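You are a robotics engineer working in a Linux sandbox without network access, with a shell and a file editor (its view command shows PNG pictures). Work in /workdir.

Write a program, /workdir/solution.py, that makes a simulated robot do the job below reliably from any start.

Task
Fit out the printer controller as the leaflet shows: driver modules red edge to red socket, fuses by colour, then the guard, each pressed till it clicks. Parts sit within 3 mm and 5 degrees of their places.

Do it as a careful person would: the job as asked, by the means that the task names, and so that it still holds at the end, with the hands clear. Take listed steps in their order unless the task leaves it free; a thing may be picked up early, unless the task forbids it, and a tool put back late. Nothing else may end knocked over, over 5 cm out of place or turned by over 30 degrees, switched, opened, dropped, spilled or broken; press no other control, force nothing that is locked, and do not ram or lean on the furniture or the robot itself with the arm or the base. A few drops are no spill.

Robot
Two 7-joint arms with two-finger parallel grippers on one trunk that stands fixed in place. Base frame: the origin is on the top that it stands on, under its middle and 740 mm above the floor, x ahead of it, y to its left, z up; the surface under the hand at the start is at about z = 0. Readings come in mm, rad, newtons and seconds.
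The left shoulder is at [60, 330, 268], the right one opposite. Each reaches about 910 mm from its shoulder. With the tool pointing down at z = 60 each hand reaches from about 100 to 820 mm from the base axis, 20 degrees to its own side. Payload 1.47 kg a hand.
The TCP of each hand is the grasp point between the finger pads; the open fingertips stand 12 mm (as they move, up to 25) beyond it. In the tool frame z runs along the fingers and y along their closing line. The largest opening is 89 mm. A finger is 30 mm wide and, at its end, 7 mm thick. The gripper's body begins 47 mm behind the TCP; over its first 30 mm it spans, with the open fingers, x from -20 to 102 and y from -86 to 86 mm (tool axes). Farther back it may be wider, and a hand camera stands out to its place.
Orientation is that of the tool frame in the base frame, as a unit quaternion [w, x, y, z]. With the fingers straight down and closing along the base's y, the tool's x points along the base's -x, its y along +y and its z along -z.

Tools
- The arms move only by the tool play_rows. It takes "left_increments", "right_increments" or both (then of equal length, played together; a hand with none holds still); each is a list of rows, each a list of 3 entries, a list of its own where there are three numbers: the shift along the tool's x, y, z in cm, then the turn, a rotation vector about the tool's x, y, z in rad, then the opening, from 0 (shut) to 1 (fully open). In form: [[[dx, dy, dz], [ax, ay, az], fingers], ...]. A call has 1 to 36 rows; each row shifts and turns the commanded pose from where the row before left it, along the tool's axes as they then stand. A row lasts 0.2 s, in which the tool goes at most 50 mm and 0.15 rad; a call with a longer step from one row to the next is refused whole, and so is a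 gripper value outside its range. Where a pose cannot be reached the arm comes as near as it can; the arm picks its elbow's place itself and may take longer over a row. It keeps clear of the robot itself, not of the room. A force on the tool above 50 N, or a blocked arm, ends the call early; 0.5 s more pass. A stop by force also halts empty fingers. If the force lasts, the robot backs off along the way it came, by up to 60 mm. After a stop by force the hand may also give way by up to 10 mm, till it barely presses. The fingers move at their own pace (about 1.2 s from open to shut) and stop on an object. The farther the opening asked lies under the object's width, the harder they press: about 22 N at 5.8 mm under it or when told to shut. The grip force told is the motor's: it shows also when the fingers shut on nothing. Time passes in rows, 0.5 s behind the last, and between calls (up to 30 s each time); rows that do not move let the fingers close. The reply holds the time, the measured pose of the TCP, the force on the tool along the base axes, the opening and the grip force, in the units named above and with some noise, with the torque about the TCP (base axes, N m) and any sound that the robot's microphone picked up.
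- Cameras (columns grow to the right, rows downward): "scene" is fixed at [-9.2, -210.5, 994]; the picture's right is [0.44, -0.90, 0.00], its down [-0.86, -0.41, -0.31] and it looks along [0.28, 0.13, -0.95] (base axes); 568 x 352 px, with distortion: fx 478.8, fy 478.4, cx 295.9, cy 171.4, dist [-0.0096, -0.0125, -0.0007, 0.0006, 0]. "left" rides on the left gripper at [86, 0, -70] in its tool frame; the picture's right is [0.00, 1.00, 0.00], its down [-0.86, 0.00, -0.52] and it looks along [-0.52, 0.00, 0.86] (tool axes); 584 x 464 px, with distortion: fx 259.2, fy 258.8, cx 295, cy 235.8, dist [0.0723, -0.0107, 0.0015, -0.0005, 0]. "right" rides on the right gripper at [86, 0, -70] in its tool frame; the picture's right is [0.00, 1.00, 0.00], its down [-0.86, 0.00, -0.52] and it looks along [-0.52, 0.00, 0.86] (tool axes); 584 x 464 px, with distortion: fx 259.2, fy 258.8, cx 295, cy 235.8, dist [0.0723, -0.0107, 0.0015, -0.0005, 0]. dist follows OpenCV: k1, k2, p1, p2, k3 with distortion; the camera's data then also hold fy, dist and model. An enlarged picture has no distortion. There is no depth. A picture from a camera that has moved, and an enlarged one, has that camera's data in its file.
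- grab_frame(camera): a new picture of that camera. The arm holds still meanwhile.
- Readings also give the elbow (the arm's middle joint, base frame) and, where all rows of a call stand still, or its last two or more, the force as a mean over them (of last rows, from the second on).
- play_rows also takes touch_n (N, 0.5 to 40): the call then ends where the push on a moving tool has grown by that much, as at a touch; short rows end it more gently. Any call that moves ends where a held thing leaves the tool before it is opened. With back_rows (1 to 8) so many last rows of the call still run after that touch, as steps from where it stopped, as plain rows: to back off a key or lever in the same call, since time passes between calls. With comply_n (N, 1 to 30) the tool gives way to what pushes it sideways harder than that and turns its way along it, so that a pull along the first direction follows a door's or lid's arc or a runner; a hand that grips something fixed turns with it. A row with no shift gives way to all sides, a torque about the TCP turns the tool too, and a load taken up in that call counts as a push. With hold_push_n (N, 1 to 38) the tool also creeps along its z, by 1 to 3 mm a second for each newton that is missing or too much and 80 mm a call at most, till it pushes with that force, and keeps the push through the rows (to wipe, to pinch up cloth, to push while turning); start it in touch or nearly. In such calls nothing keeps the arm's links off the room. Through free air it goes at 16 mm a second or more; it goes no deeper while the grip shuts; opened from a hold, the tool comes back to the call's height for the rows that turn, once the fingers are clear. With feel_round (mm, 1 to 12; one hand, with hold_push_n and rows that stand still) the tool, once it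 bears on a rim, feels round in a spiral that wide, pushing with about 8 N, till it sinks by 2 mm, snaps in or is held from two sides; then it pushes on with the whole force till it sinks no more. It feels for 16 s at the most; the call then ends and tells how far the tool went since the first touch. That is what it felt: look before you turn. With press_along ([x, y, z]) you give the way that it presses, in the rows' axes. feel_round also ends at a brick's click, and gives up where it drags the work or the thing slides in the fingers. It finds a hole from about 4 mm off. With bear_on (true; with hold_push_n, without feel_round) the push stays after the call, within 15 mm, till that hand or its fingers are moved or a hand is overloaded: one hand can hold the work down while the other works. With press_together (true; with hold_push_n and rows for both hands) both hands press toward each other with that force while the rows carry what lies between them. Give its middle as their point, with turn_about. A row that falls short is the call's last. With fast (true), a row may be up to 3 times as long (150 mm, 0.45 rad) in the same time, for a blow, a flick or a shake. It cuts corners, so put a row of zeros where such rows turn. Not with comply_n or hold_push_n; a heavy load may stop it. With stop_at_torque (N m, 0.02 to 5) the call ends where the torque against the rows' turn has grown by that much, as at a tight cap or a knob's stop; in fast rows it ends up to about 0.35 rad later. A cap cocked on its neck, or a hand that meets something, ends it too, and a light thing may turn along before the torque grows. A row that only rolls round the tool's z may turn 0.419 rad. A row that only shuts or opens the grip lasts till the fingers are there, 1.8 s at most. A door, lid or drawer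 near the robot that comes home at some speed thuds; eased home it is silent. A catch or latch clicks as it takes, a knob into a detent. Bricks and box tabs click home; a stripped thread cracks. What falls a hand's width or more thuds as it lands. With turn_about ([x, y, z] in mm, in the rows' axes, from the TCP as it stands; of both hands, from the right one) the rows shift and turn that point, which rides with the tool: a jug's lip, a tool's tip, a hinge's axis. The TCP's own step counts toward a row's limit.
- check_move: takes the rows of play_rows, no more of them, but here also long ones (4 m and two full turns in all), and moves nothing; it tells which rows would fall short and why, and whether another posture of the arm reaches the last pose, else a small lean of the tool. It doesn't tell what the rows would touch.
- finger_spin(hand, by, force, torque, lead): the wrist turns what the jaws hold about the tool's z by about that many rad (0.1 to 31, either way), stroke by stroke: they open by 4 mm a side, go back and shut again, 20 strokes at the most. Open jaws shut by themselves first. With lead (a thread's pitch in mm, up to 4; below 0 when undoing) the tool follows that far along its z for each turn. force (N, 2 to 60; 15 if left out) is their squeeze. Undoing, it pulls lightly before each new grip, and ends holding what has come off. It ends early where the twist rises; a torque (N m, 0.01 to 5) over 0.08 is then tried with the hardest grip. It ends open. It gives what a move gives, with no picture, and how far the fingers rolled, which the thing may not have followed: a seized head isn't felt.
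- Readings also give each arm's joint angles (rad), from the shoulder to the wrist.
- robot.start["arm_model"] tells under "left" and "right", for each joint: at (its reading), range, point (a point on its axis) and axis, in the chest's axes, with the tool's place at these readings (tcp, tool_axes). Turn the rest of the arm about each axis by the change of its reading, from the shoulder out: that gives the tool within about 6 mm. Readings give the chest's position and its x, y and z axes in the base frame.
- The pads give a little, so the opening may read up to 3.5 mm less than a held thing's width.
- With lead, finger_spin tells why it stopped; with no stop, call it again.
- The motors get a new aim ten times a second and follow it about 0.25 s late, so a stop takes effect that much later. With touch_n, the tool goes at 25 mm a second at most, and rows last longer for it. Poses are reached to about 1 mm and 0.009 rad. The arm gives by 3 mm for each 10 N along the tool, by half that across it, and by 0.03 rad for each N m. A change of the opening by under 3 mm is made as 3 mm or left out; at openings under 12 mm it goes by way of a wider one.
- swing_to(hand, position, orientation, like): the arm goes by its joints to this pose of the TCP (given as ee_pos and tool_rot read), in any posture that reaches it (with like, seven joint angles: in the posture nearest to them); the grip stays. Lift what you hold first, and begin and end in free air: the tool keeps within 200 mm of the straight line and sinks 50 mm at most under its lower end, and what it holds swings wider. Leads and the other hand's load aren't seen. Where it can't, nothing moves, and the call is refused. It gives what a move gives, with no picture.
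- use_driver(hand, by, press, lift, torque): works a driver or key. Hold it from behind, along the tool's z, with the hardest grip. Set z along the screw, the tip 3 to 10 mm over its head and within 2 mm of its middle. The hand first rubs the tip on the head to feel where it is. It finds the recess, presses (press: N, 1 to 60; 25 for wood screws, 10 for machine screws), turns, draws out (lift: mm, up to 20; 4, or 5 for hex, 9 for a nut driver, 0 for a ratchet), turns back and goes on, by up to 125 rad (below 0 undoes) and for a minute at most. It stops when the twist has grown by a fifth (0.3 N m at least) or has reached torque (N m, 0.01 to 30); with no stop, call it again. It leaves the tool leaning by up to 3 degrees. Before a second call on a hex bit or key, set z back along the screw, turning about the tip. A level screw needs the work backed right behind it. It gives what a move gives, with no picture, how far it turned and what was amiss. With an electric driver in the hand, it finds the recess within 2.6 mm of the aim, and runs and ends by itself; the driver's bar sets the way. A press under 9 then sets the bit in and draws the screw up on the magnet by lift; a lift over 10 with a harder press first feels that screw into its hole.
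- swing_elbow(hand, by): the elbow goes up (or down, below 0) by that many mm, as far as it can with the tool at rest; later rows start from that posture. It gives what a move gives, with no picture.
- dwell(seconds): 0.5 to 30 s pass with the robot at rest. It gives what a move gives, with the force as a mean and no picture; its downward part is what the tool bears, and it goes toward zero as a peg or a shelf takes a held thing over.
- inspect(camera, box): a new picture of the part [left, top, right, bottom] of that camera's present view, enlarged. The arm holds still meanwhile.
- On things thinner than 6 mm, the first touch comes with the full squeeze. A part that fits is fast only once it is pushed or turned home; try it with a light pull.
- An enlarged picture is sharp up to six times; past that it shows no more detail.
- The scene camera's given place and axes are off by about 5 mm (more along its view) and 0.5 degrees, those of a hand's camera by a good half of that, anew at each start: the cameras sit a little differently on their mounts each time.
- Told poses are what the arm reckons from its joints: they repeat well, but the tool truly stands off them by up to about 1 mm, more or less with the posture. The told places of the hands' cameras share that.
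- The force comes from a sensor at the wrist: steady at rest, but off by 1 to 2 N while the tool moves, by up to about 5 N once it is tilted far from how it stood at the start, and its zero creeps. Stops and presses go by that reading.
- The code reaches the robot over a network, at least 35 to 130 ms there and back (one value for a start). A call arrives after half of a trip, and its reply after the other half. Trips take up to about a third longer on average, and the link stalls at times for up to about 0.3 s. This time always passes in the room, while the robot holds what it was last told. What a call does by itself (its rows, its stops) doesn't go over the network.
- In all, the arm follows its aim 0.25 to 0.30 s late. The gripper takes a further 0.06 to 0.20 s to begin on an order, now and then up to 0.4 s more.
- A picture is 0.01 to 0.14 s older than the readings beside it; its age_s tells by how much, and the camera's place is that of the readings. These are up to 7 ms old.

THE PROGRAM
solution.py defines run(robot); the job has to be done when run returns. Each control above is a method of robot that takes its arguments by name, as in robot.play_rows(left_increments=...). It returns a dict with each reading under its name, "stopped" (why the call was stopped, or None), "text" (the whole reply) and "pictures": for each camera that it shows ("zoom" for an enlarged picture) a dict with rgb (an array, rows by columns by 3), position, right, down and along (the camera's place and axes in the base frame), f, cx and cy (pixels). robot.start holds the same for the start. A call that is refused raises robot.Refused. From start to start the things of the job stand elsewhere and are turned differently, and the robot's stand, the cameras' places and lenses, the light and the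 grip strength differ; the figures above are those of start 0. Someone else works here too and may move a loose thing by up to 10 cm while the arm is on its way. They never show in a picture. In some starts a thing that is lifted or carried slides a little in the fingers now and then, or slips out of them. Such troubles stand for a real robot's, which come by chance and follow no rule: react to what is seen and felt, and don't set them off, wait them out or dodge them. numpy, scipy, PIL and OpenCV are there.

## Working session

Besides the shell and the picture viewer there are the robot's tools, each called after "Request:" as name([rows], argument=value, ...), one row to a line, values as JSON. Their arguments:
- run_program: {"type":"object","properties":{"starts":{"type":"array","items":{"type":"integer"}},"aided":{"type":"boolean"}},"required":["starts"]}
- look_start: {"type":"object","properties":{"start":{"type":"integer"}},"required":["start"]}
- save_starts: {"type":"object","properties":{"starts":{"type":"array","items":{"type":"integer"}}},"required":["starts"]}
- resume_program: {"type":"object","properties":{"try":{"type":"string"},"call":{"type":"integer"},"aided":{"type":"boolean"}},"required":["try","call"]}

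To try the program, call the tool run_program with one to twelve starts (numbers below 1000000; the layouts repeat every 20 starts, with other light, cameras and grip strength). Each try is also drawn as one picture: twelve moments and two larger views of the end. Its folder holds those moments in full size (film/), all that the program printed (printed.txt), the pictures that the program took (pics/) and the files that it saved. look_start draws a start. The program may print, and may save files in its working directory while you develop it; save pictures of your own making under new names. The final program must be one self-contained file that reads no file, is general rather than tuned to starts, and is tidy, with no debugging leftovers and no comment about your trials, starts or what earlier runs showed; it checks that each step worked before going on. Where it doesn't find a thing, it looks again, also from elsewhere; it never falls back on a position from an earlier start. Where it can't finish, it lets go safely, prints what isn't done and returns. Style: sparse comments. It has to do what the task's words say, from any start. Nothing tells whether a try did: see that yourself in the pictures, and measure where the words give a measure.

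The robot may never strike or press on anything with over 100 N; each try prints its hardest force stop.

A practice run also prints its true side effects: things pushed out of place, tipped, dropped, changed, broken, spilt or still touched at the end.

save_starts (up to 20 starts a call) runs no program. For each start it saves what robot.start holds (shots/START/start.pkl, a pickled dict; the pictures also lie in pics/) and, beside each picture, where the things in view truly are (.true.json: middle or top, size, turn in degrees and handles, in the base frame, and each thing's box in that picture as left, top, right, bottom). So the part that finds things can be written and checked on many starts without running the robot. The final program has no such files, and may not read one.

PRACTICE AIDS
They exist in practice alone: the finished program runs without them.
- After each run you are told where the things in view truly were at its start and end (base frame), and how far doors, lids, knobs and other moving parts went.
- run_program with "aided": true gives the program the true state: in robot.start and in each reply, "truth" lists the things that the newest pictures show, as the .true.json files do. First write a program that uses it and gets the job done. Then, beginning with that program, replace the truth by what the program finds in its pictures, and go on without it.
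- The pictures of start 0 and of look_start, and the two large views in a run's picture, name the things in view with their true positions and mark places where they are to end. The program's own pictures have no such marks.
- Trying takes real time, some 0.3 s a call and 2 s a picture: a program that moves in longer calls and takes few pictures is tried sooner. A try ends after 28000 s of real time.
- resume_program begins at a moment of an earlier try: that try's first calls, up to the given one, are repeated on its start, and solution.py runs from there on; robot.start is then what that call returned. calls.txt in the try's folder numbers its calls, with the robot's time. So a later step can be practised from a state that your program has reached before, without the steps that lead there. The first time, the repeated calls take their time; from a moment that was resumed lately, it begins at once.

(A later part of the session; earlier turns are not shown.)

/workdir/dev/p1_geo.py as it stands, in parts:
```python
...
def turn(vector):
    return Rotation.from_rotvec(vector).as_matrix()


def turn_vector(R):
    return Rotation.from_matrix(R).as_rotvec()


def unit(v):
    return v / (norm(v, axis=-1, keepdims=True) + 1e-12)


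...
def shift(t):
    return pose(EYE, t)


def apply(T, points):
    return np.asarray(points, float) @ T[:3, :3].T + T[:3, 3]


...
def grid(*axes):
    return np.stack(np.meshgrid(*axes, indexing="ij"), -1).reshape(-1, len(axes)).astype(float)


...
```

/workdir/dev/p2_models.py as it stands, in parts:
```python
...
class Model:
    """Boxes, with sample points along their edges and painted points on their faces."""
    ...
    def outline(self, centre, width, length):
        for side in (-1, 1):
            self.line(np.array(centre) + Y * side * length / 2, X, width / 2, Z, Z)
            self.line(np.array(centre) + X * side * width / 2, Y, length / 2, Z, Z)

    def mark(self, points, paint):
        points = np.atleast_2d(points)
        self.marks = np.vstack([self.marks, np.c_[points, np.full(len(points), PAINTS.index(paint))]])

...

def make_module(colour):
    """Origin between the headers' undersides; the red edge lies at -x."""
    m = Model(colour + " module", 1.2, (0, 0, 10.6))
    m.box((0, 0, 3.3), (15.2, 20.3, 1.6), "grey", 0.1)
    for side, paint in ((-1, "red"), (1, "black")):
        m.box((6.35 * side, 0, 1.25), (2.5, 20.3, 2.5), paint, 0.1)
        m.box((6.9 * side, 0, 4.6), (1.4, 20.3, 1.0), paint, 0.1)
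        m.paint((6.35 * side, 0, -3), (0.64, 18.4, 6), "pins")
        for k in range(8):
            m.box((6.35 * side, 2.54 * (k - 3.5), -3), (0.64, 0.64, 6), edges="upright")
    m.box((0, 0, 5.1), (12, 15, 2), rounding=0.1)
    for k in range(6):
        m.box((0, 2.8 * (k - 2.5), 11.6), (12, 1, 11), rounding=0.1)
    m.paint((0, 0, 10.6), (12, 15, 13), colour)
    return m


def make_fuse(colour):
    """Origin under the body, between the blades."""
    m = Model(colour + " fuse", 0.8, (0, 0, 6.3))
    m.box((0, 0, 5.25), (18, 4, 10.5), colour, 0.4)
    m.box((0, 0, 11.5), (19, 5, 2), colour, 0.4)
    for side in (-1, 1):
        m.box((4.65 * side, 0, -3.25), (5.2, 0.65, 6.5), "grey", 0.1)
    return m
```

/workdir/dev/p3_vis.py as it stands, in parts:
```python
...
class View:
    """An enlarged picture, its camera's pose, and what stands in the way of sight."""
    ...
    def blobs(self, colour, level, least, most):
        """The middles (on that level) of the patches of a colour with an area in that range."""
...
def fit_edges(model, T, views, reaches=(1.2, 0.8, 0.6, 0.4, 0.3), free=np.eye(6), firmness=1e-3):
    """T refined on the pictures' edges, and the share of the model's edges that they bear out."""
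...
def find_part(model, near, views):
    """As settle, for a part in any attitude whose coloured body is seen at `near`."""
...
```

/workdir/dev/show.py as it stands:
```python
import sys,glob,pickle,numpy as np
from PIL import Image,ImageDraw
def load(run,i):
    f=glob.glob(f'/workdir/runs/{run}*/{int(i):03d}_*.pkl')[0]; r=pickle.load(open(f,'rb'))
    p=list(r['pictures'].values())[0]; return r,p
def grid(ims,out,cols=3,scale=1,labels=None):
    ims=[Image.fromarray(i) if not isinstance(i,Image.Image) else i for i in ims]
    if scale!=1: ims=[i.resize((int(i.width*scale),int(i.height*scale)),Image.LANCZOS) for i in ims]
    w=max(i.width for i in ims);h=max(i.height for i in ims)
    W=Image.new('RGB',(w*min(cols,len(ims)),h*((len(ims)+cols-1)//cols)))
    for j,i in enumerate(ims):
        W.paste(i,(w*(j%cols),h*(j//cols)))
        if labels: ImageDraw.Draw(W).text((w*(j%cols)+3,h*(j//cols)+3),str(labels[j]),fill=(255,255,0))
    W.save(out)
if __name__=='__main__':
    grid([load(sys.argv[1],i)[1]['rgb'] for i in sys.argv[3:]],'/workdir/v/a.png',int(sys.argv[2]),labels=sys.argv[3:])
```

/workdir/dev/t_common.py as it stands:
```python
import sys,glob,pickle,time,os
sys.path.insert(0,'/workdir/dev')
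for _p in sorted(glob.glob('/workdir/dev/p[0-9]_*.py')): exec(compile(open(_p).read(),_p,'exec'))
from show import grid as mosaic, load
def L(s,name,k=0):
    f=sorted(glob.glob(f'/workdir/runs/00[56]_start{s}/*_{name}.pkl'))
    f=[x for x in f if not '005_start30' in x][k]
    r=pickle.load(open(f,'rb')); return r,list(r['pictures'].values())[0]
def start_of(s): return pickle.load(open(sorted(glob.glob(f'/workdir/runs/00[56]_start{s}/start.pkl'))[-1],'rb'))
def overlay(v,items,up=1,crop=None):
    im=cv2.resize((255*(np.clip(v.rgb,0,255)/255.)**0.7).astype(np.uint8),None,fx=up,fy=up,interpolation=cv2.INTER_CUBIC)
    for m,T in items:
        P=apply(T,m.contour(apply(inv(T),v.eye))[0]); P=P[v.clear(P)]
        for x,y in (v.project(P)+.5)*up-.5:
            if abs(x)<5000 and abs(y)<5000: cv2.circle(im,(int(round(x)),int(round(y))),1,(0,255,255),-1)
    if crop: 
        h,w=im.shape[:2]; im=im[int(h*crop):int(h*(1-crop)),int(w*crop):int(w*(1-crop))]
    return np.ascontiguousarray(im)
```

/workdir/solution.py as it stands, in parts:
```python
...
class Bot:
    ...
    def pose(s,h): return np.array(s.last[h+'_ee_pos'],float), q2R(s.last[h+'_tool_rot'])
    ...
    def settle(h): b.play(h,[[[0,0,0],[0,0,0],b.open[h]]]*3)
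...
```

View /workdir/v/a.png

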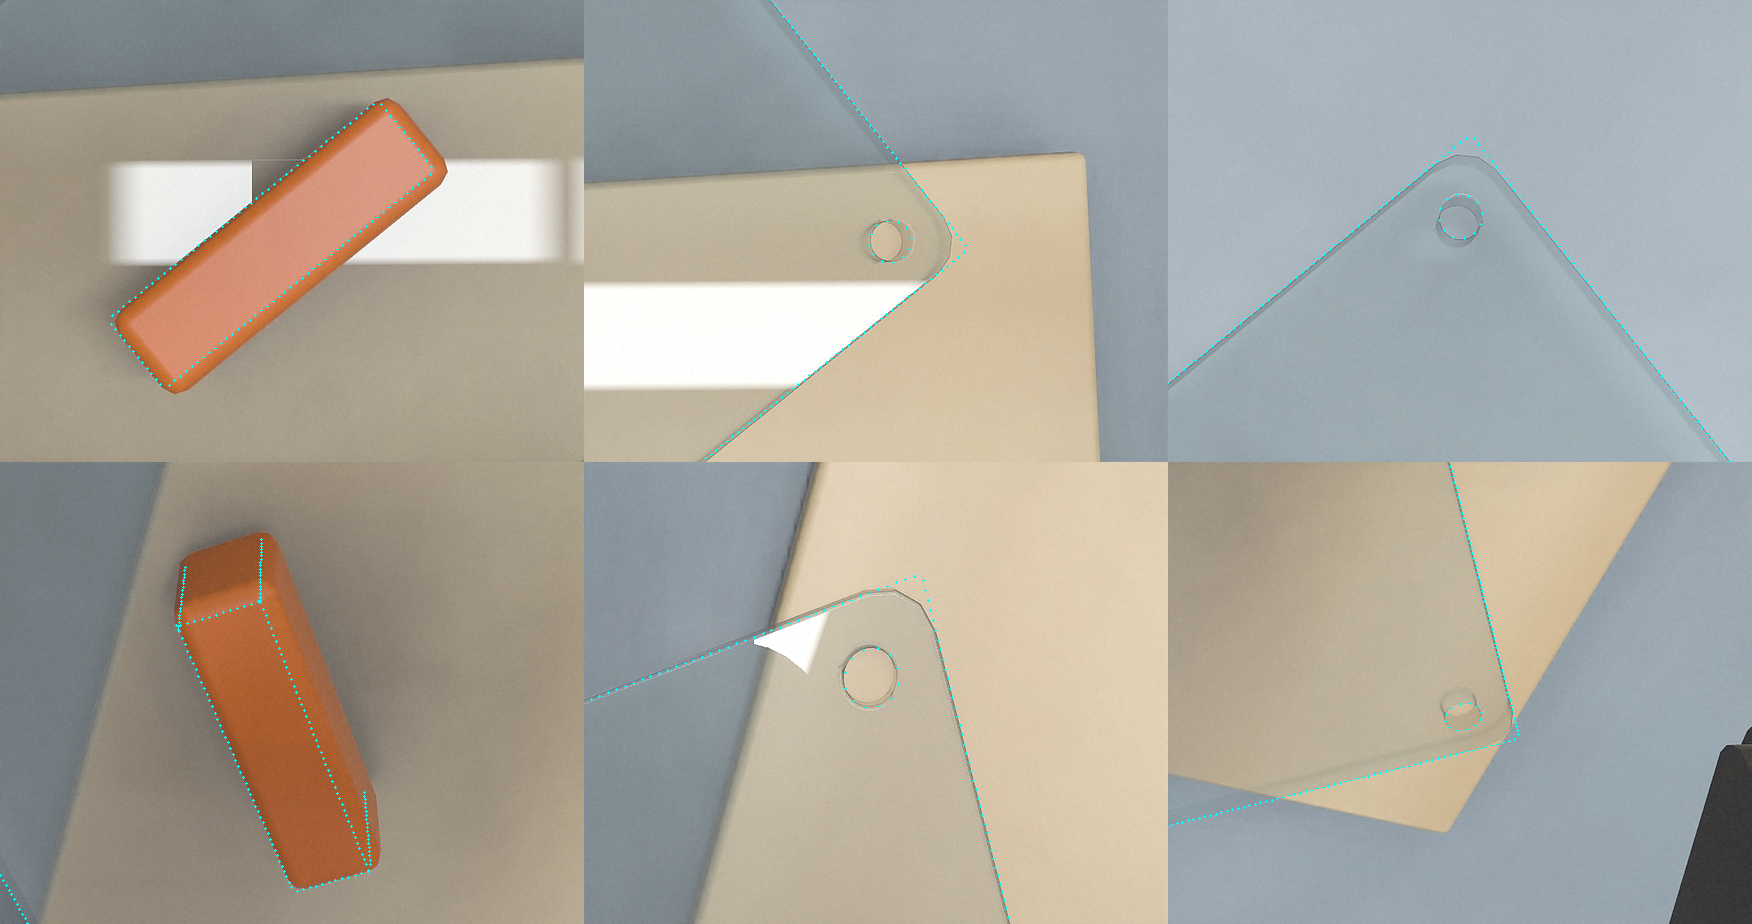

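View /workdir/v/b.png

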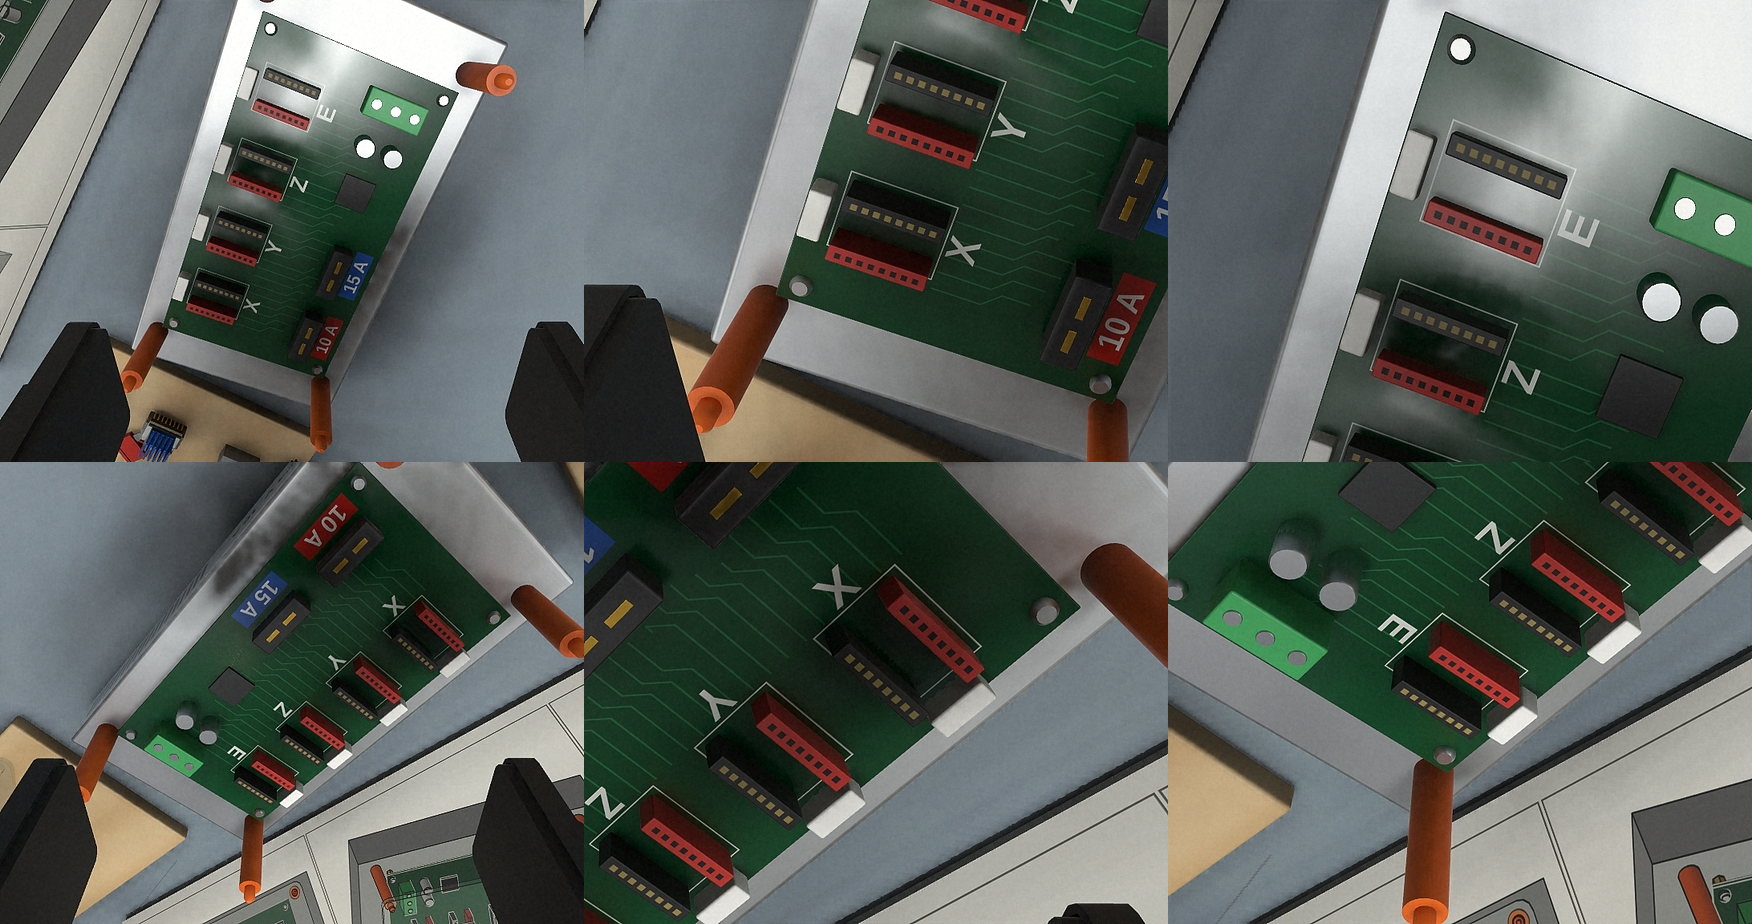

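```bash
cd /workdir/dev; python3 - <<'E'
s=open('p2_models.py').read()
a=s.index('def make_module')
s=s[:a]+'''def make_module(colour):
    """Origin between the headers' undersides; the red edge lies at -x."""
    m = Model(colour + " module", 1.2, (0, 0, 10.6))
    m.box((0, 0, 3.3), (15.3, 20.4, 1.6), "grey", 0.1)
    for side, paint in ((-1, "red"), (1, "black")):
        m.box((6.55 * side, 0, 1.25), (2.2, 20.2, 2.5), paint, 0.1)
        m.box((7 * side, 0, 4.7), (1.3, 20.2, 1.2), paint, 0.1)
        m.paint((6.35 * side, 0, -3), (0.7, 18.5, 6), "pins")
        for k in range(8):
            m.box((6.35 * side, 2.54 * (k - 3.5), -3), (0.7, 0.7, 6), edges="upright")
    m.box((0, 0, 5.55), (12, 15, 2.9), rounding=0.1)
    for k in range(6):
        m.box((0, 2.77 * (k - 2.5), 12), (12, 1.15, 10), rounding=0.1)
    m.paint((0, 0, 10.55), (12, 15, 12.9), colour)
    return m


def make_fuse(colour):
    """Origin under the body, between the blades."""
    m = Model(colour + " fuse", 0.8, (0, 0, 6.3))
    m.box((0, 0, 5.3), (18.7, 3.9, 10.6), colour, 0.4)
    m.box((0, 0, 11.55), (19.3, 5.35, 1.9), colour, 0.4)
    for side in (-1, 1):
        m.box((4.65 * side, 0, -3.25), (5.2, 0.65, 6.5), "grey", 0.1)
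    return m


SOCKETS = [(x, 22, 8.8) for x in (-48, -16, 16, 48)]
HOLDERS = [(-52, -24, 8.7), (-16, -24, 8.7)]
POSTS = grid((-83, 83), (-44, 44))
BOARD_TOP = 40


def make_controller():
    """Origin on top of the circuit board, in its middle."""
    m = Model("controller", 2.0)
    m.box((0, 0, -0.8), (150, 84, 1.6), edges="upper")
    m.box((0, 0, -24), (200, 110, 32), edges=None)
    for x, y, z in SOCKETS:
        for side in (-1, 1):
            m.box((x + 6.35 * side, y, z / 2), (4, 22.6, z), rounding=0.2, edges="upper")
            for k in range(8):
                m.outline((x + 6.35 * side, y + 2.54 * (k - 3.5), z + 0.02), 1.39, 1.39)
        m.box((x, 38.5, 4), (12, 5, 8), edges=None)
        m.mark(grid([x - 6.35], y + np.linspace(-9, 9, 10), [z]), "red")
    for (x, y, z), colour in zip(HOLDERS, ("red", "blue")):
        m.box((x, y, z / 2), (23.9, 8.8, z), rounding=0.5, edges="upper")
        for side in (-1, 1):
            m.outline((x + 4.65 * side, y, z + 0.02), 5.9, 1.8)
        m.mark(grid(x + np.array([-10, -9, 9, 10]), (-37, -35, -33), [0]), colour)
    m.box((21, -19, 0.85), (13.8, 13.8, 1.7), edges=None)
    m.box((59.4, -19, 6), (11, 24, 12), edges=None)
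    m.box((43, -18, 5), (8, 20, 10), edges=None)
    for x, y in POSTS:
        m.box((x, y, 15.5), (9, 9, 47), edges=None)
        m.mark(grid([x], [y], np.linspace(0, 30, 8)), "orange")
    m.mark(grid(np.linspace(-70, 70, 15), (-8, -2, 4), [0]), "green")
    m.mark(grid((-71, 71), np.linspace(-30, 30, 7), [0]), "green")
    m.mark(grid((-80, 80), np.linspace(-30, 30, 7), [0]), "not green")
    m.mark(grid(np.linspace(-60, 60, 9), (-47, 47), [0]), "not green")
    return m


'''
open('p2_models.py','w').write(s)
E
cat > p4_arm.py <<'E'
# ---------------------------------------------------------------- arms

DOWN = np.diag([-1.0, 1, -1])
LENS, SIGHT = np.array([86.0, 0, -70]), unit(np.array([-0.518, 0, 0.8555]))
WIDEST = 88.9


def fingertip(width):
    """How far the fingertips stand beyond the TCP."""
    return (55 ** 2 - (width / 2 - 9) ** 2) ** 0.5 - 30


def tool(yaw, pitch=0.0):
    return turn(Z * rad(yaw)) @ DOWN @ turn(Y * rad(pitch))


class Arm:
    def __init__(self, robot, side):
        self.robot, self.side = robot, side
        self.correction, self.gains, self.opening = np.eye(4), 1.0, WIDEST
        self.read(robot.start)

    def read(self, reply):
        self.reply, self.stopped = reply, reply.get("stopped")
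        value = {key[len(self.side) + 1:]: reply[key] for key in reply if key.startswith(self.side + "_")}
        self.pose = pose(Rotation.from_quat(np.roll(value["tool_rot"], -1)).as_matrix(), value["ee_pos"])
        self.width, self.force = value["width"], np.array(value["wrist_force"])
        self.squeeze, self.joints = value["grip_force"], value["joint angles"]

    def rows(self, goals, step, swing):
        rows, T = [], self.pose
        for goal in goals:
            way, spin = goal[:3, 3] - T[:3, 3], turn_vector(T[:3, :3].T @ goal[:3, :3])
            n = int(max(norm(way) / step, norm(spin) / swing)) + 1
            for k in range(n):
                R = T[:3, :3] @ turn(spin * k / n)
                rows.append([(way @ R / n / 10).tolist(), (spin / n).tolist(), self.opening / WIDEST])
            T = goal
        return rows

    def still(self, count):
        return [[[0, 0, 0], [0, 0, 0], self.opening / WIDEST]] * count

    def play(self, rows, **options):
        for k in range(0, len(rows), 36):
            self.read(self.robot.play_rows(**{self.side + "_increments": rows[k:k + 36]}, **options))
            if self.stopped:
                break
        return not self.stopped

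    def move(self, *goals, step=40, swing=0.14, **options):
        return self.play(self.rows(goals, step, swing) + self.still(2), **options)

    def jaws(self, opening):
        self.opening = float(np.clip(opening, 0, WIDEST))
        return self.play(self.still(4))

    def reaches(self, *goals):
        reply = self.robot.check_move(**{self.side + "_increments": self.rows(goals, 400, 0.8)})
        return not reply.get(self.side + " hand would fall short")

    def zoom(self, point, span, screens=()):
        """An enlarged picture that spans about that many mm round the point."""
        eye = self.pose @ pose(np.c_[Y, np.cross(SIGHT, Y), SIGHT], LENS)
        q = apply(inv(eye), point)
        size = np.array([584, 464])
        half = np.clip(span / 2 / q[2] * 259 / 232, 1 / 6, 0.84) * size / 2
        flat = q[:2] / q[2]
        middle = np.clip(flat * (1 + 0.07 * min(flat @ flat, 1.5)) * 259 + size / 2, half, size - half)
        box = np.r_[middle - half, middle + half].round().astype(int).tolist()
        picture = self.robot.inspect(camera=self.side, box=box)["pictures"]["zoom"]
        return View(picture, self.correction, self.gains, screens)


E
cat > build.sh <<'E'
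#!/bin/bash
# build.sh [extra files] -> /workdir/solution.py
cd /workdir/dev; cat p[0-9]_*.py "$@" > ../solution.py
E
chmod +x build.sh
python3 -c "
import pickle;d=pickle.load(open('ctl2.pkl','rb'));print(d)"
cat > x_common.py <<'E'

import pickle
_n=[0]
def keep(name,obj):
    pickle.dump(obj,open(f'{_n[0]:03d}_{name}.pkl','wb')); _n[0]+=1
class Spy:
    def __init__(s,robot): s.r=robot; s.start=robot.start; s.Refused=robot.Refused; s.truth={}; s.last=robot.start; s.n=0
    def __getattr__(s,k):
        def f(**a):
            r=getattr(s.r,k)(**a); s.n+=1
            if k in('inspect','grab_frame'): keep('zoom',dict(s.last,**r)); s.truth=r.get('truth')
            elif k!='check_move': s.last=r
            return r
        return f
def log(a,tag=''):
    r=a.reply
    extra={k:v for k,v in r.items() if not k.startswith(('left','right','chest','truth','text','pictures','time','stopped','arm_model'))}
    print(f"[{a.robot.n}] {tag} t={r['time']:.1f} p={a.pose[:3,3].round(2)} w={a.width} g={a.squeeze} F={a.force} M={r[a.side+'_wrist_torque']} stop={a.stopped} {extra or ''}")
def show(T): return f"{T[:3,3].round(2)} r{np.degrees(turn_vector(T[:3,:3])).round(2)}"
def look_pose(point,R,d): return pose(R,np.array(point,float)-R@(LENS+SIGHT*d))
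def up(T,d): return shift([0,0,d])@T
E
cat > x1.py <<'E'

def run(robot):
    robot=Spy(robot)
    L,Rr=Arm(robot,'left'),Arm(robot,'right')
    L.correction=pose(turn(rad([-0.1,-0.18,0.2])),[-0.6,1.8,2.85])
    Rr.move(pose(DOWN,[431,-400,360]),pose(DOWN,[230,-660,330]))
    mod,ctl=make_module('blue'),make_controller()
    at=np.array([304,-14,26.]); V=[]
    for yaw in (0,90):
        L.move(look_pose(at,tool(yaw),190)); V.append(L.zoom(at,45))
    b=V[-1].blobs('blue',29,60,500)[0]
    T,share,sc=find_part(mod,b,V[::-1]); print('mod',show(T),share,sc)
    ya=np.degrees(np.arctan2(T[1,0],T[0,0])); ya=(ya+10)%180-10
    c=apply(T,[0,0,7])
    G=pose(tool(ya),c+Z*fingertip(15))
    L.jaws(25); log(L,'open')
    L.move(up(G,40)); log(L,'pre'); print(G[:3,3])
    L.zoom(c,70)
    L.move(G,step=8,touch_n=4); log(L,'down')
    L.jaws(5); log(L,'shut')
    L.move(up(G,80),step=15); log(L,'lift')
    H=inv(G)@T
    v=L.zoom(apply(L.pose@H,mod.centre),40)
    T2,share,sc=settle(mod,L.pose@H,[v],0.4); H2=inv(L.pose)@T2; print('hand',show(H),show(H2),share,sc)
    C=pose(turn(Z*rad(-81)),[302.3,-177.7,40])
    S=C@shift(SOCKETS[1])
    goal=up(S,6+25)@inv(H2)
    print('reach',L.reaches(up(goal,40),goal))
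    L.move(up(goal,40),goal); log(L,'over')
    scr=[(L.pose@H2,mod.boxes)]
    v=L.zoom(S[:3,3],110,scr)
    C,share=fit_edges(ctl,C,[v],(2,1.5,1,.6,.4)); print('ctl',show(C),share)
    S=C@shift(SOCKETS[1])
    for i in range(3):
        goal=up(S,6+2)@inv(H2)
        L.move(goal,step=10); log(L,'hover'); print('  miss',show(inv(goal)@L.pose))
        v=L.zoom(S[:3,3]+Z*8,45)
        T2,s1=fit_edges(mod,L.pose@H2,[v],(.6,.4,.3)); H2=inv(L.pose)@T2
        v.screens=[(T2,mod.boxes)]
        C,s2=fit_edges(ctl,C,[v],(.6,.4,.3),np.eye(6)[[0,1,5]]); S=C@shift(SOCKETS[1])
        print('  H',show(H2),s1,'C',show(C),s2,'rel',show(inv(S)@T2))
    for z in (6,5,4,3,2,1,0,-1,-2,-3,-4,-5,-6):
        L.move(up(S,z)@inv(H2),step=1); log(L,f'z{z}')
        if 'click' in L.reply['text']: print(L.reply['text'])
        if L.force[2]>25: break
    L.zoom(S[:3,3]+Z*8,45)
    print(L.reply['text'])
    L.jaws(25); log(L,'open')
    L.move(up(L.pose,60)); L.zoom(S[:3,3]+Z*8,45)
E
./build.sh x_common.py x1.py
```

```text
({'L': np.float64(150.00873987518503), 'W': np.float64(84.03231888474936), 'zb': 8, 'x0': np.float64(-0.06654006539210625), 'px': 32, 'row': np.float64(12.682055636342689), 'ys': np.float64(22.007823649094174), 'hs': np.float64(8.83855814892583), 'sw': np.float64(3.977703914343278), 'sl': np.float64(22.582680157102462), 'pitch': np.float64(2.546394346881215), 'hole': np.float64(1.3907932330418638), 'yc': np.float64(38.50983377906878), 'hc': np.float64(7.018027464173053), 'cw': np.float64(11.963948331806952), 'cl': np.float64(5.066394362109032), 'xf1': np.float64(-52.05664426352253), 'xf2': np.float64(-16.05429867002435), 'yf': np.float64(-24.00991872719347), 'hf': np.float64(8.637561437745127), 'fl': np.float64(23.873834710953798), 'fw': np.float64(8.752087499733378), 'slot':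 np.float64(9.296425324811938), 'sa': np.float64(5.921184279243609), 'sb': np.float64(1.806677426616154), 'yl': np.float64(-35.02331535639592), 'll': np.float64(24.26182319248658), 'lw': np.float64(8.173385176234325), 'xk': np.float64(20.94487443343903), 'yk': np.float64(-19.009518136014577), 'hk': np.float64(1.6912305857755816), 'wk': np.float64(13.73924425474268), 'xt': np.float64(59.40773995101466), 'yt': np.float64(-19.055444499440362), 'ht': np.float64(11.44710904953494), 'wt': np.float64(11.005546695048935), 'lt': np.float64(23.984855833957614)}, array([ 1.55013396e-01,  1.72719006e+00,  2.91762412e+00, -1.77792947e-03,
       -6.79134107e-03,  1.02784923e-02]), [array([[ 0.1422079 ,  0.98983539,  0.00167601],
       [-0.98983157,  0.14221246, -0.0030123 ],
       [-0.00322003, -0.0012306 ,  0.99999406]]), array([ 302.02506611, -177.74827355,   40.00769509])])
```

Request:
run_program(starts=[0], aided=true)

```text
start 0: the program ran to its end; ended at 52 s after 38 calls; force stops 0; side effects: none; picture: runs/007_start0/film.png
truly, at the start (base frame, mm): printer controller middle [304.0, -179.0, 40.0], turned -81.0 degrees; blue driver module middle [270.0, 28.0, 16.0], turned -145.0 degrees; blue driver module middle [219.0, -19.0, 16.0], turned -37.0 degrees; blue driver module middle [305.0, -15.0, 22.0], turned -90.0 degrees; gold driver module middle [233.0, 91.0, 11.0], turned 90.0 degrees; red blade fuse middle [315.0, 7.0, 11.0], turned 146.0 degrees; blue blade fuse middle [345.0, 45.0, 20.0], turned -90.0 degrees; board guard middle [275.0, -443.0, 20.0], turned -51.0 degrees; controller leaflet middle [499.0, -207.0, 133.0], turned -92.0 degrees; module board middle [290.0, 15.0, 10.0], turned -90.0 degrees; guard board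 middle [310.0, -415.0, 5.0], turned -87.0 degrees
truly, at the end (base frame, mm): printer controller middle [304.0, -179.0, 40.0], turned -81.0 degrees; blue driver module middle [270.0, 28.0, 16.0], turned -145.0 degrees; blue driver module middle [219.0, -19.0, 16.0], turned -37.0 degrees; blue driver module middle [323.0, -160.0, 53.0], turned -81.0 degrees; gold driver module middle [233.0, 91.0, 11.0], turned 90.0 degrees; red blade fuse middle [315.0, 8.0, 11.0], turned 146.0 degrees; blue blade fuse middle [345.0, 45.0, 20.0], turned -90.0 degrees; board guard middle [275.0, -443.0, 20.0], turned -51.0 degrees; controller leaflet middle [499.0, -207.0, 133.0], turned -92.0 degrees; module board middle [290.0, 15.0, 10.0], turned -90.0 degrees; guard board middle [310.0, -415.0, 5.0], turned -87.0 degrees
-0.33] 0.7971311475409836 C [ 301.84 -177.8    39.96] r[  0.09   0.14 -81.39] 0.7732558139534884 rel [-0.13  0.27  7.68] r[-0.05 -0.66 -0.21]
[22] z6 t=28.5 p=[ 323.3 -158.7   87.8] w=14.8 g=21.5 F=[ 0.4 -1.6  1. ] M=[-0.05, -0.05, -0.01] stop=None 
[23] z5 t=30.1 p=[ 323.  -158.2   85.8] w=14.8 g=22.2 F=[ 0.4 -1.8  4.1] M=[-0.03, -0.01, -0.01] stop=None 
[24] z4 t=31.5 p=[ 323.2 -158.    85.5] w=14.8 g=21.0 F=[ 0.3 -0.7  5.9] M=[-0.01, 0.01, 0.01] stop=None 
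[25] z3 t=33.1 p=[ 323.4 -158.6   85. ] w=14.8 g=21.2 F=[-0.7  1.1  9. ] M=[0.02, 0.05, 0.0] stop=None 
[26] z2 t=34.7 p=[ 323.4 -158.3   83.7] w=14.8 g=21.7 F=[-1.6  0.5 11.5] M=[0.0, 0.05, 0.0] stop=None 
[27] z1 t=36.3 p=[ 323.4 -158.7   83.2] w=14.8 g=21.4 F=[-1.2  1.9 14.9] M=[0.06, 0.04, 0.0] stop=None 
[28] z0 t=38.1 p=[ 323.6 -158.3   79.8] w=14.8 g=21.3 F=[-0.3 -0.4 13. ] M=[0.0, -0.02, 0.0] stop=None {'heard': 'snap'}
[29] z-1 t=39.3 p=[ 323.6 -158.3   79.8] w=14.8 g=21.6 F=[-0.6  0.6 14.8] M=[0.02, -0.01, -0.02] stop=None 
[30] z-2 t=40.7 p=[ 323.5 -158.3   79.7] w=14.8 g=21.5 F=[-0.5 -0.3 15.7] M=[-0.01, -0.04, 0.02] stop=None 
[31] z-3 t=42.3 p=[ 323.5 -158.5   79.6] w=14.8 g=21.6 F=[-1.1  1.7 19.2] M=[0.04, 0.04, -0.03] stop=None 
[32] z-4 t=44.0 p=[ 323.4 -158.8   79.2] w=14.8 g=21.7 F=[-1.5  2.5 23.7] M=[0.04, 0.06, -0.01] stop=None 
[33] z-5 t=46.0 p=[ 323.5 -158.7   76.6] w=14.8 g=21.7 F=[-1.9  0.5 24.6] M=[0.08, 0.04, 0.03] stop=None 
[34] z-6 t=47.6 p=[ 323.4 -158.8   76.4] w=14.8 g=21.4 F=[-2.9  1.7 29.1] M=[0.08, 0.01, -0.07] stop=None 
time: 47.6
left_ee_pos: [323.4, -158.8, 76.4]
left_tool_rot: [0.002, 0.76, -0.65, 0.0]
left_wrist_force: [-2.9, 1.7, 29.1]
left_mean force: [-2.76, 1.83, 29.35]
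left_wrist_torque: [0.08, 0.01, -0.07]
left_width: 14.8
left_grip_force: 21.4
left_joint angles: [0.923, 0.475, 0.168, 1.873, -0.098, 0.801, -0.274]
left_elbow: [161.1, 181.0, 504.9]
right_ee_pos: [229.9, -659.7, 330.9]
right_tool_rot: [0.0, 0.0, 1.0, 0.0]
right_wrist_force: [0.0, 0.2, -0.2]
right_mean force: [-0.05, 0.13, -0.09]
right_wrist_torque: [-0.03, 0.0, 0.0]
right_width: 88.7
right_grip_force: 0.0
right_joint angles: [1.126, -1.641, -0.613, 1.944, -1.185, 2.475, -3.06]
right_elbow: [-40.1, -609.8, 291.0]
left joints allow a turn about the tool's z of: [3.316, -4.014]
chest position: [0.0, -0.1, 267.9]
chest axes: [[1.0, 0.0, 0.0003], [0.0, 1.0, -0.0002], [-0.0003, 0.0002, 1.0]]
[36] open t=50.1 p=[ 323.4 -158.8   76.7] w=25.2 g=0.1 F=[0.  0.  0.1] M=[0.01, 0.01, -0.01] stop=None
```

```bash
cd /workdir; head -22 runs/007_start0/printed.txt; python3 dev/show.py 007 3 2 3 4 5 7 8 9 0 1
```

```text
mod [303.05 -13.77  17.54] r[ 2.20e-01  4.00e-02 -8.96e+01] 0.8617283950617284 130.46569317268234
[6] open t=12.4 p=[304.9 -26.6 118.9] w=25.2 g=0.1 F=[ 0.  -0.3  0.1] M=[0.04, 0.01, 0.0] stop=None 
[7] pre t=13.6 p=[302.4 -14.   89.9] w=25.2 g=0.0 F=[ 0.1 -0.1 -0.2] M=[0.03, 0.01, -0.01] stop=None 
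[303.03819424 -13.78942316  49.51882987]
[9] down t=16.3 p=[303.2 -13.5  48.7] w=25.2 g=0.0 F=[-0.1  0.1  0.1] M=[0.0, -0.01, 0.01] stop=None 
[10] shut t=18.3 p=[303.2 -13.5  48.7] w=14.8 g=21.3 F=[ 0.1 -0.4  0. ] M=[0.06, 0.01, 0.0] stop=None 
[11] lift t=20.5 p=[303.4 -14.  130.3] w=14.8 g=21.9 F=[ 0.  -0.1  0. ] M=[0.02, 0.0, 0.0] stop=None 
hand [-2.000e-02 -1.000e-02  3.198e+01] r[-179.89   -0.     -0.26] [-0.52  2.23 31.67] r[179.99   0.44   0.78] 0.7909836065573771 85.62374535723306
reach True
[14] over t=22.8 p=[ 323.8 -158.3  111.7] w=14.8 g=21.7 F=[ 0.1 -0.1 -0.3] M=[0.03, 0.02, -0.01] stop=None 
ctl [ 301.85 -177.5    39.96] r[  0.09   0.14 -81.4 ] 0.8618677042801557
[16] hover t=24.5 p=[ 323.4 -157.7   88.8] w=14.8 g=21.3 F=[-0.1 -0.2 -0.1] M=[0.03, -0.03, 0.01] stop=None 
  miss [-0.69 -0.02 -0.34] r[-0.24 -0.12 -0.21]
  H [-0.08  1.86 31.45] r[-179.91   -0.47   -0.6 ] 0.7807377049180327 C [ 301.93 -177.53   39.96] r[  0.09   0.14 -81.39] 0.6949152542372882 rel [-0.38  0.18  8.56] r[-0.15  0.01  0.17]
[18] hover t=25.8 p=[ 323.3 -159.4   88.3] w=14.8 g=21.6 F=[ 0.1 -0.1  0.3] M=[0.02, 0.01, 0.0] stop=None 
  miss [ 1.31  0.09 -0.05] r[ 0.35 -0.13 -0.17]
  H [-0.38  2.21 31.73] r[1.799e+02 1.300e-01 7.800e-01] 0.7836734693877551 C [ 301.87 -177.52   39.96] r[  0.09   0.14 -81.43] 0.6201117318435754 rel [ 0.92 -0.19  7.77] r[0.16 0.25 0.43]
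[20] hover t=27.1 p=[ 323.5 -157.5   87.9] w=14.8 g=21.4 F=[ 0.1 -0.6 -0.1] M=[0.06, 0.01, 0.0] stop=None 
  miss [-0.79 -0.2   0.63] r[-0.21  0.38  0.05]
  H [ 0.35  2.1  31.44] r[-179.94   -0.33   -0.33] 0.7971311475409836 C [ 301.84 -177.8    39.96] r[  0.09   0.14 -81.39] 0.7732558139534884 rel [-0.13  0.27  7.68] r[-0.05 -0.66 -0.21]
[22] z6 t=28.5 p=[ 323.3 -158.7   87.8] w=14.8 g=21.5 F=[ 0.4 -1.6  1. ] M=[-0.05, -0.05, -0.01] stop=None 
[23] z5 t=30.1 p=[ 323.  -158.2   85.8] w=14.8 g=22.2 F=[ 0.4 -1.8  4.1] M=[-0.03, -0.01, -0.01] stop=None 
```

View /workdir/v/a.png

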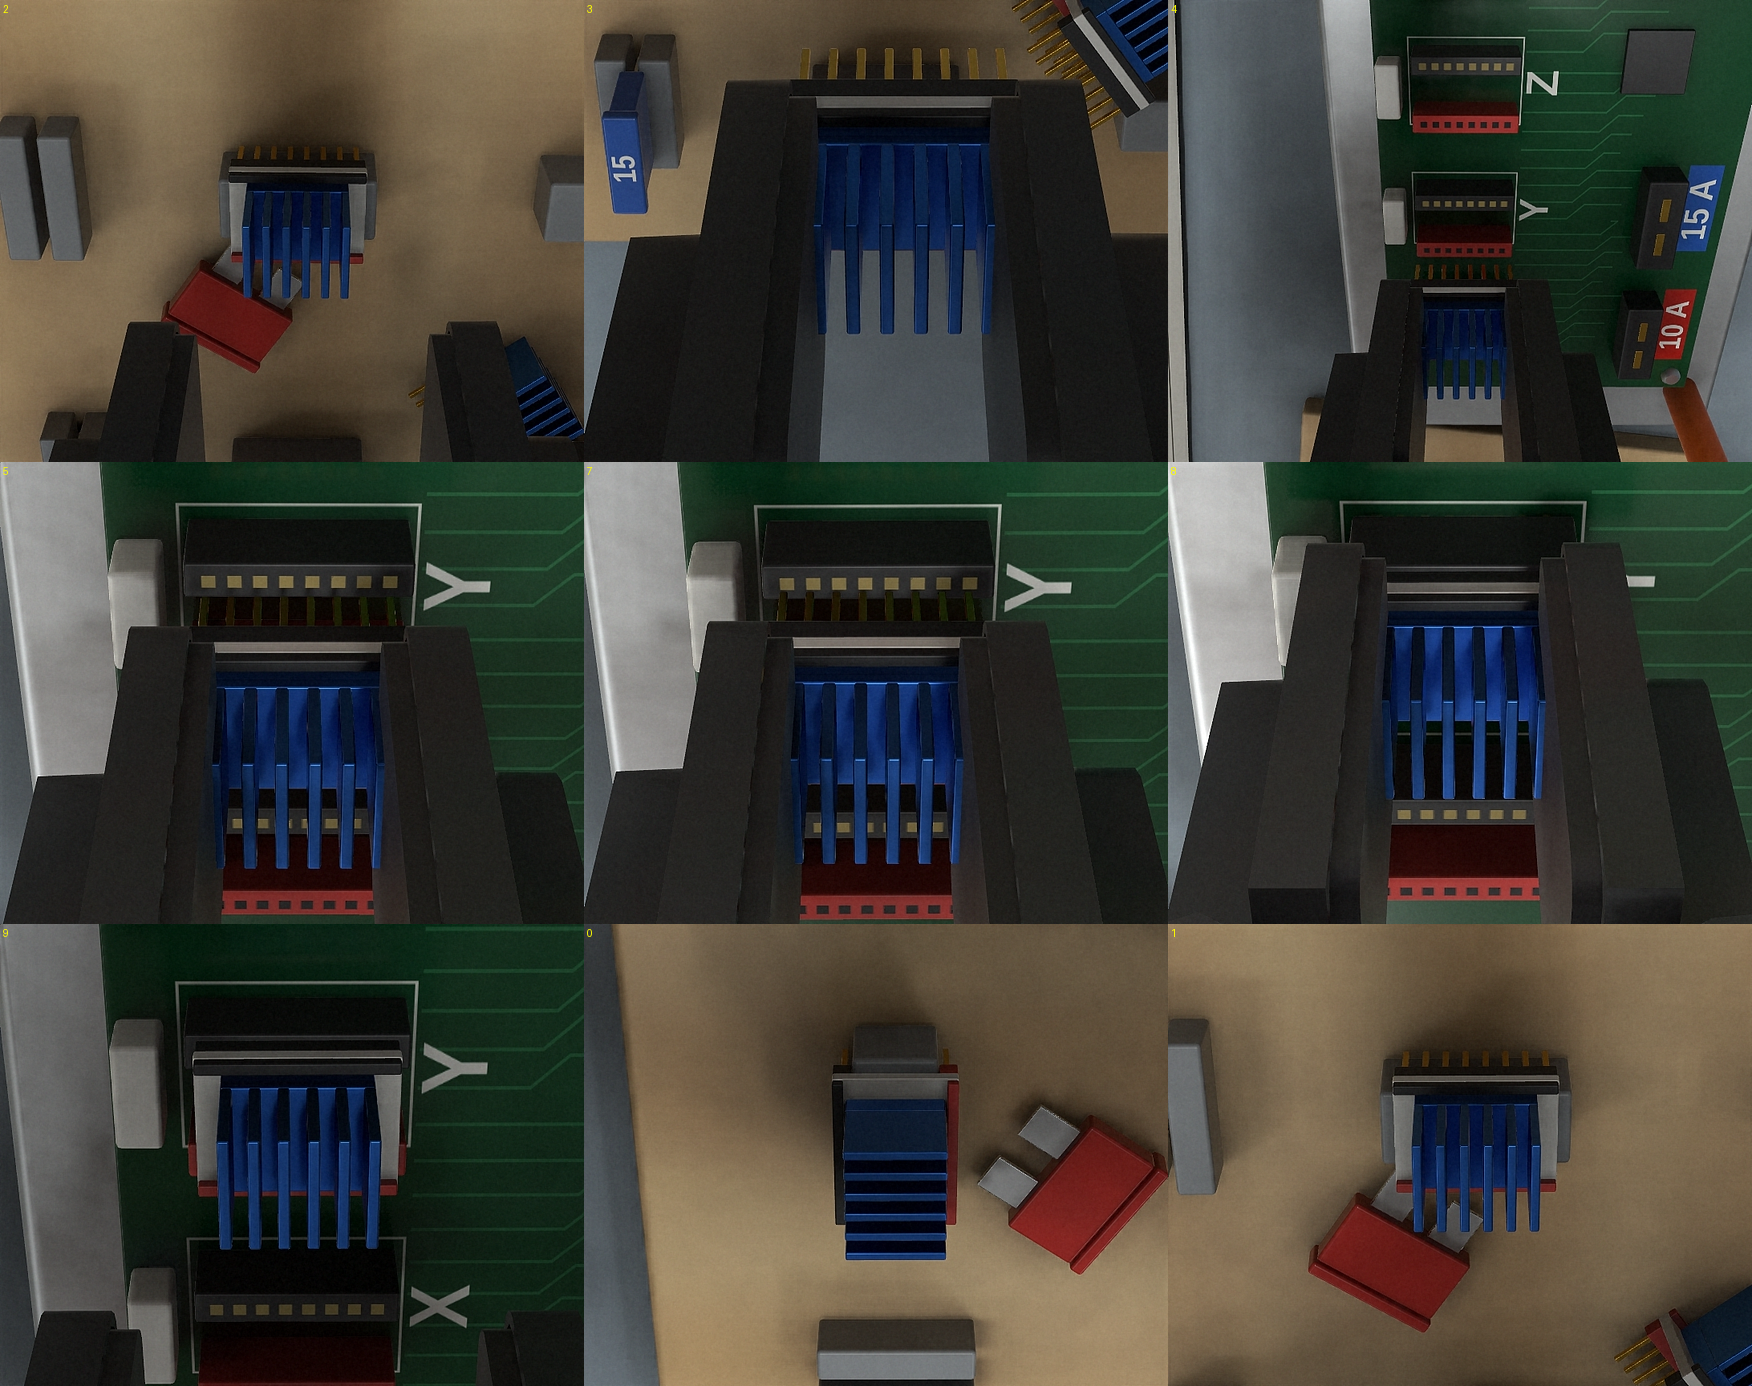

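```bash
cd /workdir/dev; cat > t1.py <<'E'
from t_common import *
exec(open('x_common.py').read())
mod=make_module('blue')
for i in range(10):
    r,p=load('007',i)
    T=pose(Rotation.from_quat(np.roll(r['left_tool_rot'],-1)).as_matrix(),r['left_ee_pos'])
    v=View(p)
    print(i,show(inv(T)@v.told),p.get('age_s'),p['f'],p['cx'],p['cy'],r['left_tool_rot'])
r,p=load('007',3)
T=pose(Rotation.from_quat(np.roll(r['left_tool_rot'],-1)).as_matrix(),r['left_ee_pos'])
for c in (np.eye(4),pose(turn(rad([-0.1,-0.18,0.2])),[-0.6,1.8,2.85])):
    v=View(p,c); H=pose(turn(X*np.pi),[0,1,32])
    T2,s,_=settle(mod,T@H,[v],.5); print(show(inv(T)@T2),s)
print(r['text']); print(p.keys())
E
python3 t1.py
```

```text
0 [ 88.6   0.7 -71. ] r[-24.52 -24.34  87.6 ] 0.025 1549.0 309.5 250.7 [0.0, 0.0, 1.0, 0.0]
1 [ 85.31   2.26 -70.51] r[-24.45 -24.52  87.45] 0.037 1534.7 303.5 253.6 [-0.001, -0.706, 0.708, 0.002]
2 [ 85.08   2.26 -70.73] r[-24.33 -24.47  87.59] 0.036 1062.1 303.9 224.2 [-0.003, 0.711, -0.703, 0.002]
3 [ 84.98   2.36 -70.82] r[-24.49 -24.49  87.56] 0.024 1422.7 308.1 -50.2 [0.0, 0.711, -0.703, -0.001]
4 [ 84.9    2.36 -70.73] r[-24.44 -24.56  87.52] 0.044 670.3 290.5 218.2 [0.005, 0.761, -0.649, 0.004]
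5 [ 85.27   2.06 -70.96] r[-24.43 -24.52  87.55] 0.042 1354.3 286.8 40.7 [0.003, 0.761, -0.649, 0.0]
6 [ 84.86   2.42 -70.56] r[-24.42 -24.5   87.56] 0.035 1355.5 289.3 25.0 [-0.001, 0.761, -0.649, 0.002]
7 [ 85.62   2.36 -70.62] r[-24.46 -24.59  87.53] 0.042 1355.5 281.4 35.3 [0.005, 0.758, -0.652, 0.004]
8 [ 84.94   1.98 -70.77] r[-24.4  -24.41  87.51] 0.044 1256.3 284.7 -33.8 [0.002, 0.76, -0.65, 0.0]
9 [ 85.18   2.22 -70.54] r[-24.44 -24.53  87.48] 0.022 1549.0 297.8 244.8 [-0.002, 0.76, -0.65, -0.011]
[ 2.7   3.31 30.28] r[ 1.7993e+02 -7.0000e-02  6.4000e-01] 0.7930327868852459
[-0.51  2.24 31.67] r[179.98   0.43   0.78] 0.7909836065573771
5.49 times; it has an f, cx and cy of its own
dict_keys(['position', 'right', 'down', 'along', 'f', 'cx', 'cy', 'age_s', 'rgb'])
```

```bash
cd /workdir/dev; cat > t1.py <<'E'
from t_common import *
exec(open('x_common.py').read())
np.set_printoptions(suppress=True,linewidth=200)
for run in ['004_start0']+[f'005_start{i}' for i in range(21,27)]:
  for side in ('left','right'):
    A=[];B=[]
    for f in sorted(glob.glob(f'/workdir/runs/{run}/0*.pkl')):
        r=pickle.load(open(f,'rb')); p=list(r['pictures'].values())[0]
        T=pose(Rotation.from_quat(np.roll(r[side+'_tool_rot'],-1)).as_matrix(),r[side+'_ee_pos'])
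        u, _, v = np.linalg.svd(np.stack([p[k] for k in ("right", "down", "along")], 1)); C=pose(u@v,p['position'])
        if norm(apply(T,LENS)-C[:3,3])<15: A.append(T);B.append(C)
    if len(A)<5: continue
    M0=np.c_[Y,np.cross(SIGHT,Y),SIGHT]
    def res(x):
        return np.concatenate([np.r_[apply(T,x[:3])+x[3:6]-C[:3,3],100*turn_vector((turn(x[9:12])@T[:3,:3]@M0@turn(x[6:9])).T@C[:3,:3])] for T,C in zip(A,B)]+[0.03*(x[3:6]),3*x[9:]])
    o=least_squares(res,np.r_[LENS,np.zeros(9)],loss='soft_l1',f_scale=.2); x=o.x
    print(run,side,len(A),'m',x[:3].round(2),'d',x[3:6].round(2),'rm',np.degrees(x[6:9]).round(2),'rb',np.degrees(x[9:]).round(2),'res',np.abs(o.fun).mean().round(2))
E
python3 t1.py; cat ../start0/pics/000_left.json
```

```text
004_start0 left 46 m [ 86.31  -0.01 -70.1 ] d [-2.35  0.86  0.53] rm [ 0.06  0.06 -0.1 ] rb [ 0.09 -0.07 -0.08] res 0.13
004_start0 right 17 m [ 86.3    0.18 -69.35] d [-0.13 -0.57  1.03] rm [ 0.06 -0.08  0.05] rb [ 0.17 -0.12  0.11] res 0.1
005_start21 left 18 m [ 86.23  -0.01 -68.34] d [ 1.11 -1.68  2.23] rm [ 0.05  0.01 -0.01] rb [-0.01 -0.07  0.05] res 0.07
005_start22 left 18 m [ 86.35   0.05 -70.29] d [ 2.03 -0.88  0.31] rm [ 0.05 -0.08  0.1 ] rb [-0.03  0.01  0.09] res 0.08
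005_start23 left 18 m [ 86.23   0.16 -68.56] d [-1.24  0.91  1.8 ] rm [ 0.03  0.34 -0.57] rb [ 0.1   0.05 -0.71] res 0.08
005_start24 left 18 m [ 86.21  -0.02 -69.67] d [-1.68  1.11  0.82] rm [ 0.06 -0.28  0.46] rb [-0.   -0.14  0.5 ] res 0.09
005_start25 left 18 m [ 86.37   0.01 -70.28] d [ 1.01 -1.1   0.14] rm [ 0.07  0.4  -0.65] rb [ 0.01  0.01 -0.7 ] res 0.1
005_start26 left 18 m [ 86.21   0.06 -71.96] d [-1.28  1.41 -1.36] rm [ 0.1   0.09 -0.1 ] rb [ 0.04  0.07 -0.15] res 0.11
{"position": [297.2, 67.7, 366.4], "right": [-0.0002, 1.0, 0.0016], "down": [0.8555, -0.0006, 0.5178], "along": [0.5178, 0.0014, -0.8555], "f": 259.2, "cx": 295.0, "cy": 235.8, "fy": 258.8, "dist": [0.0723, -0.0107, 0.0015, -0.0005, 0], "model": "radial", "age_s": 0.026}
```

```bash
cd /workdir/dev
cat > x2.py <<'E'

def run(robot):
    np.set_printoptions(suppress=True)
    robot=Spy(robot)
    L,Rr=Arm(robot,'left'),Arm(robot,'right')
    Rr.move(pose(DOWN,[431,-400,360]),pose(DOWN,[230,-660,330]))
    G=pose(tool(90),[380,220,80]); L.opening=20; L.move(G)
    def p(): return str((L.pose[:3,3]-G[:3,3]).round(1))
    o=[p()]
    for i in range(4): L.play(L.still(3)); o.append(p())
    print('still',*o); o=[]
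    for d in [.3]*6+[-.3]*6:
        L.move(shift([d,0,0])@L.pose); o.append(p())
    print('x.3',*o); o=[]
    for d in [1]*3+[-1]*3:
        L.move(shift([0,d,0])@L.pose); o.append(p())
    print('y1',*o); o=[]
    for i in range(8): L.move(G); o.append(p())
    print('servo',*o); o=[]
    for i in range(6): L.move(up(L.pose,-3),step=1,touch_n=5); o.append(p())
    print('down touch',*o); o=[]
    for i in range(3): L.move(up(L.pose,3),step=1); o.append(p())
    print('up',*o); o=[]
    for pitch in (0,20,45,60,70,-30):
        R=tool(135,-pitch); low=fingertip(20)*np.cos(rad(pitch))+15*abs(np.sin(rad(pitch)))
        P=pose(R,[400,220,low]); 
        if not L.reaches(up(P,40),P): print(pitch,'unreachable'); continue
        L.move(up(L.pose,30),up(P,40),up(P,6),touch_n=8); a=L.stopped
        L.move(up(P,-4),step=0.7,touch_n=2); print(pitch,'lens z',apply(L.pose,LENS)[2].round(),'z-low',(L.pose[2,3]-low).round(2),L.force,L.stopped,a)
    L.move(up(L.pose,100))
    C=pose(turn(Z*rad(-81.4)),[304.2,-178.4,40])
    for d in (7.5,9,11,13,16,20):
        R=tool(-81.4+90); P=pose(R,apply(C,[-100-10-d,0,0])); P[2,3]=32+25
        L.move(up(P,70),up(P,5)); L.move(up(P,-21),step=1,touch_n=2)
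        print(d,'rel',(apply(inv(C),L.pose[:3,3])[0]+100+L.width/2).round(2),'tip below top',(32+25-L.pose[2,3]).round(1),L.force,L.stopped)
        L.move(up(P,20))
E
./build.sh x_common.py x2.py
```

```text
(no output)
```

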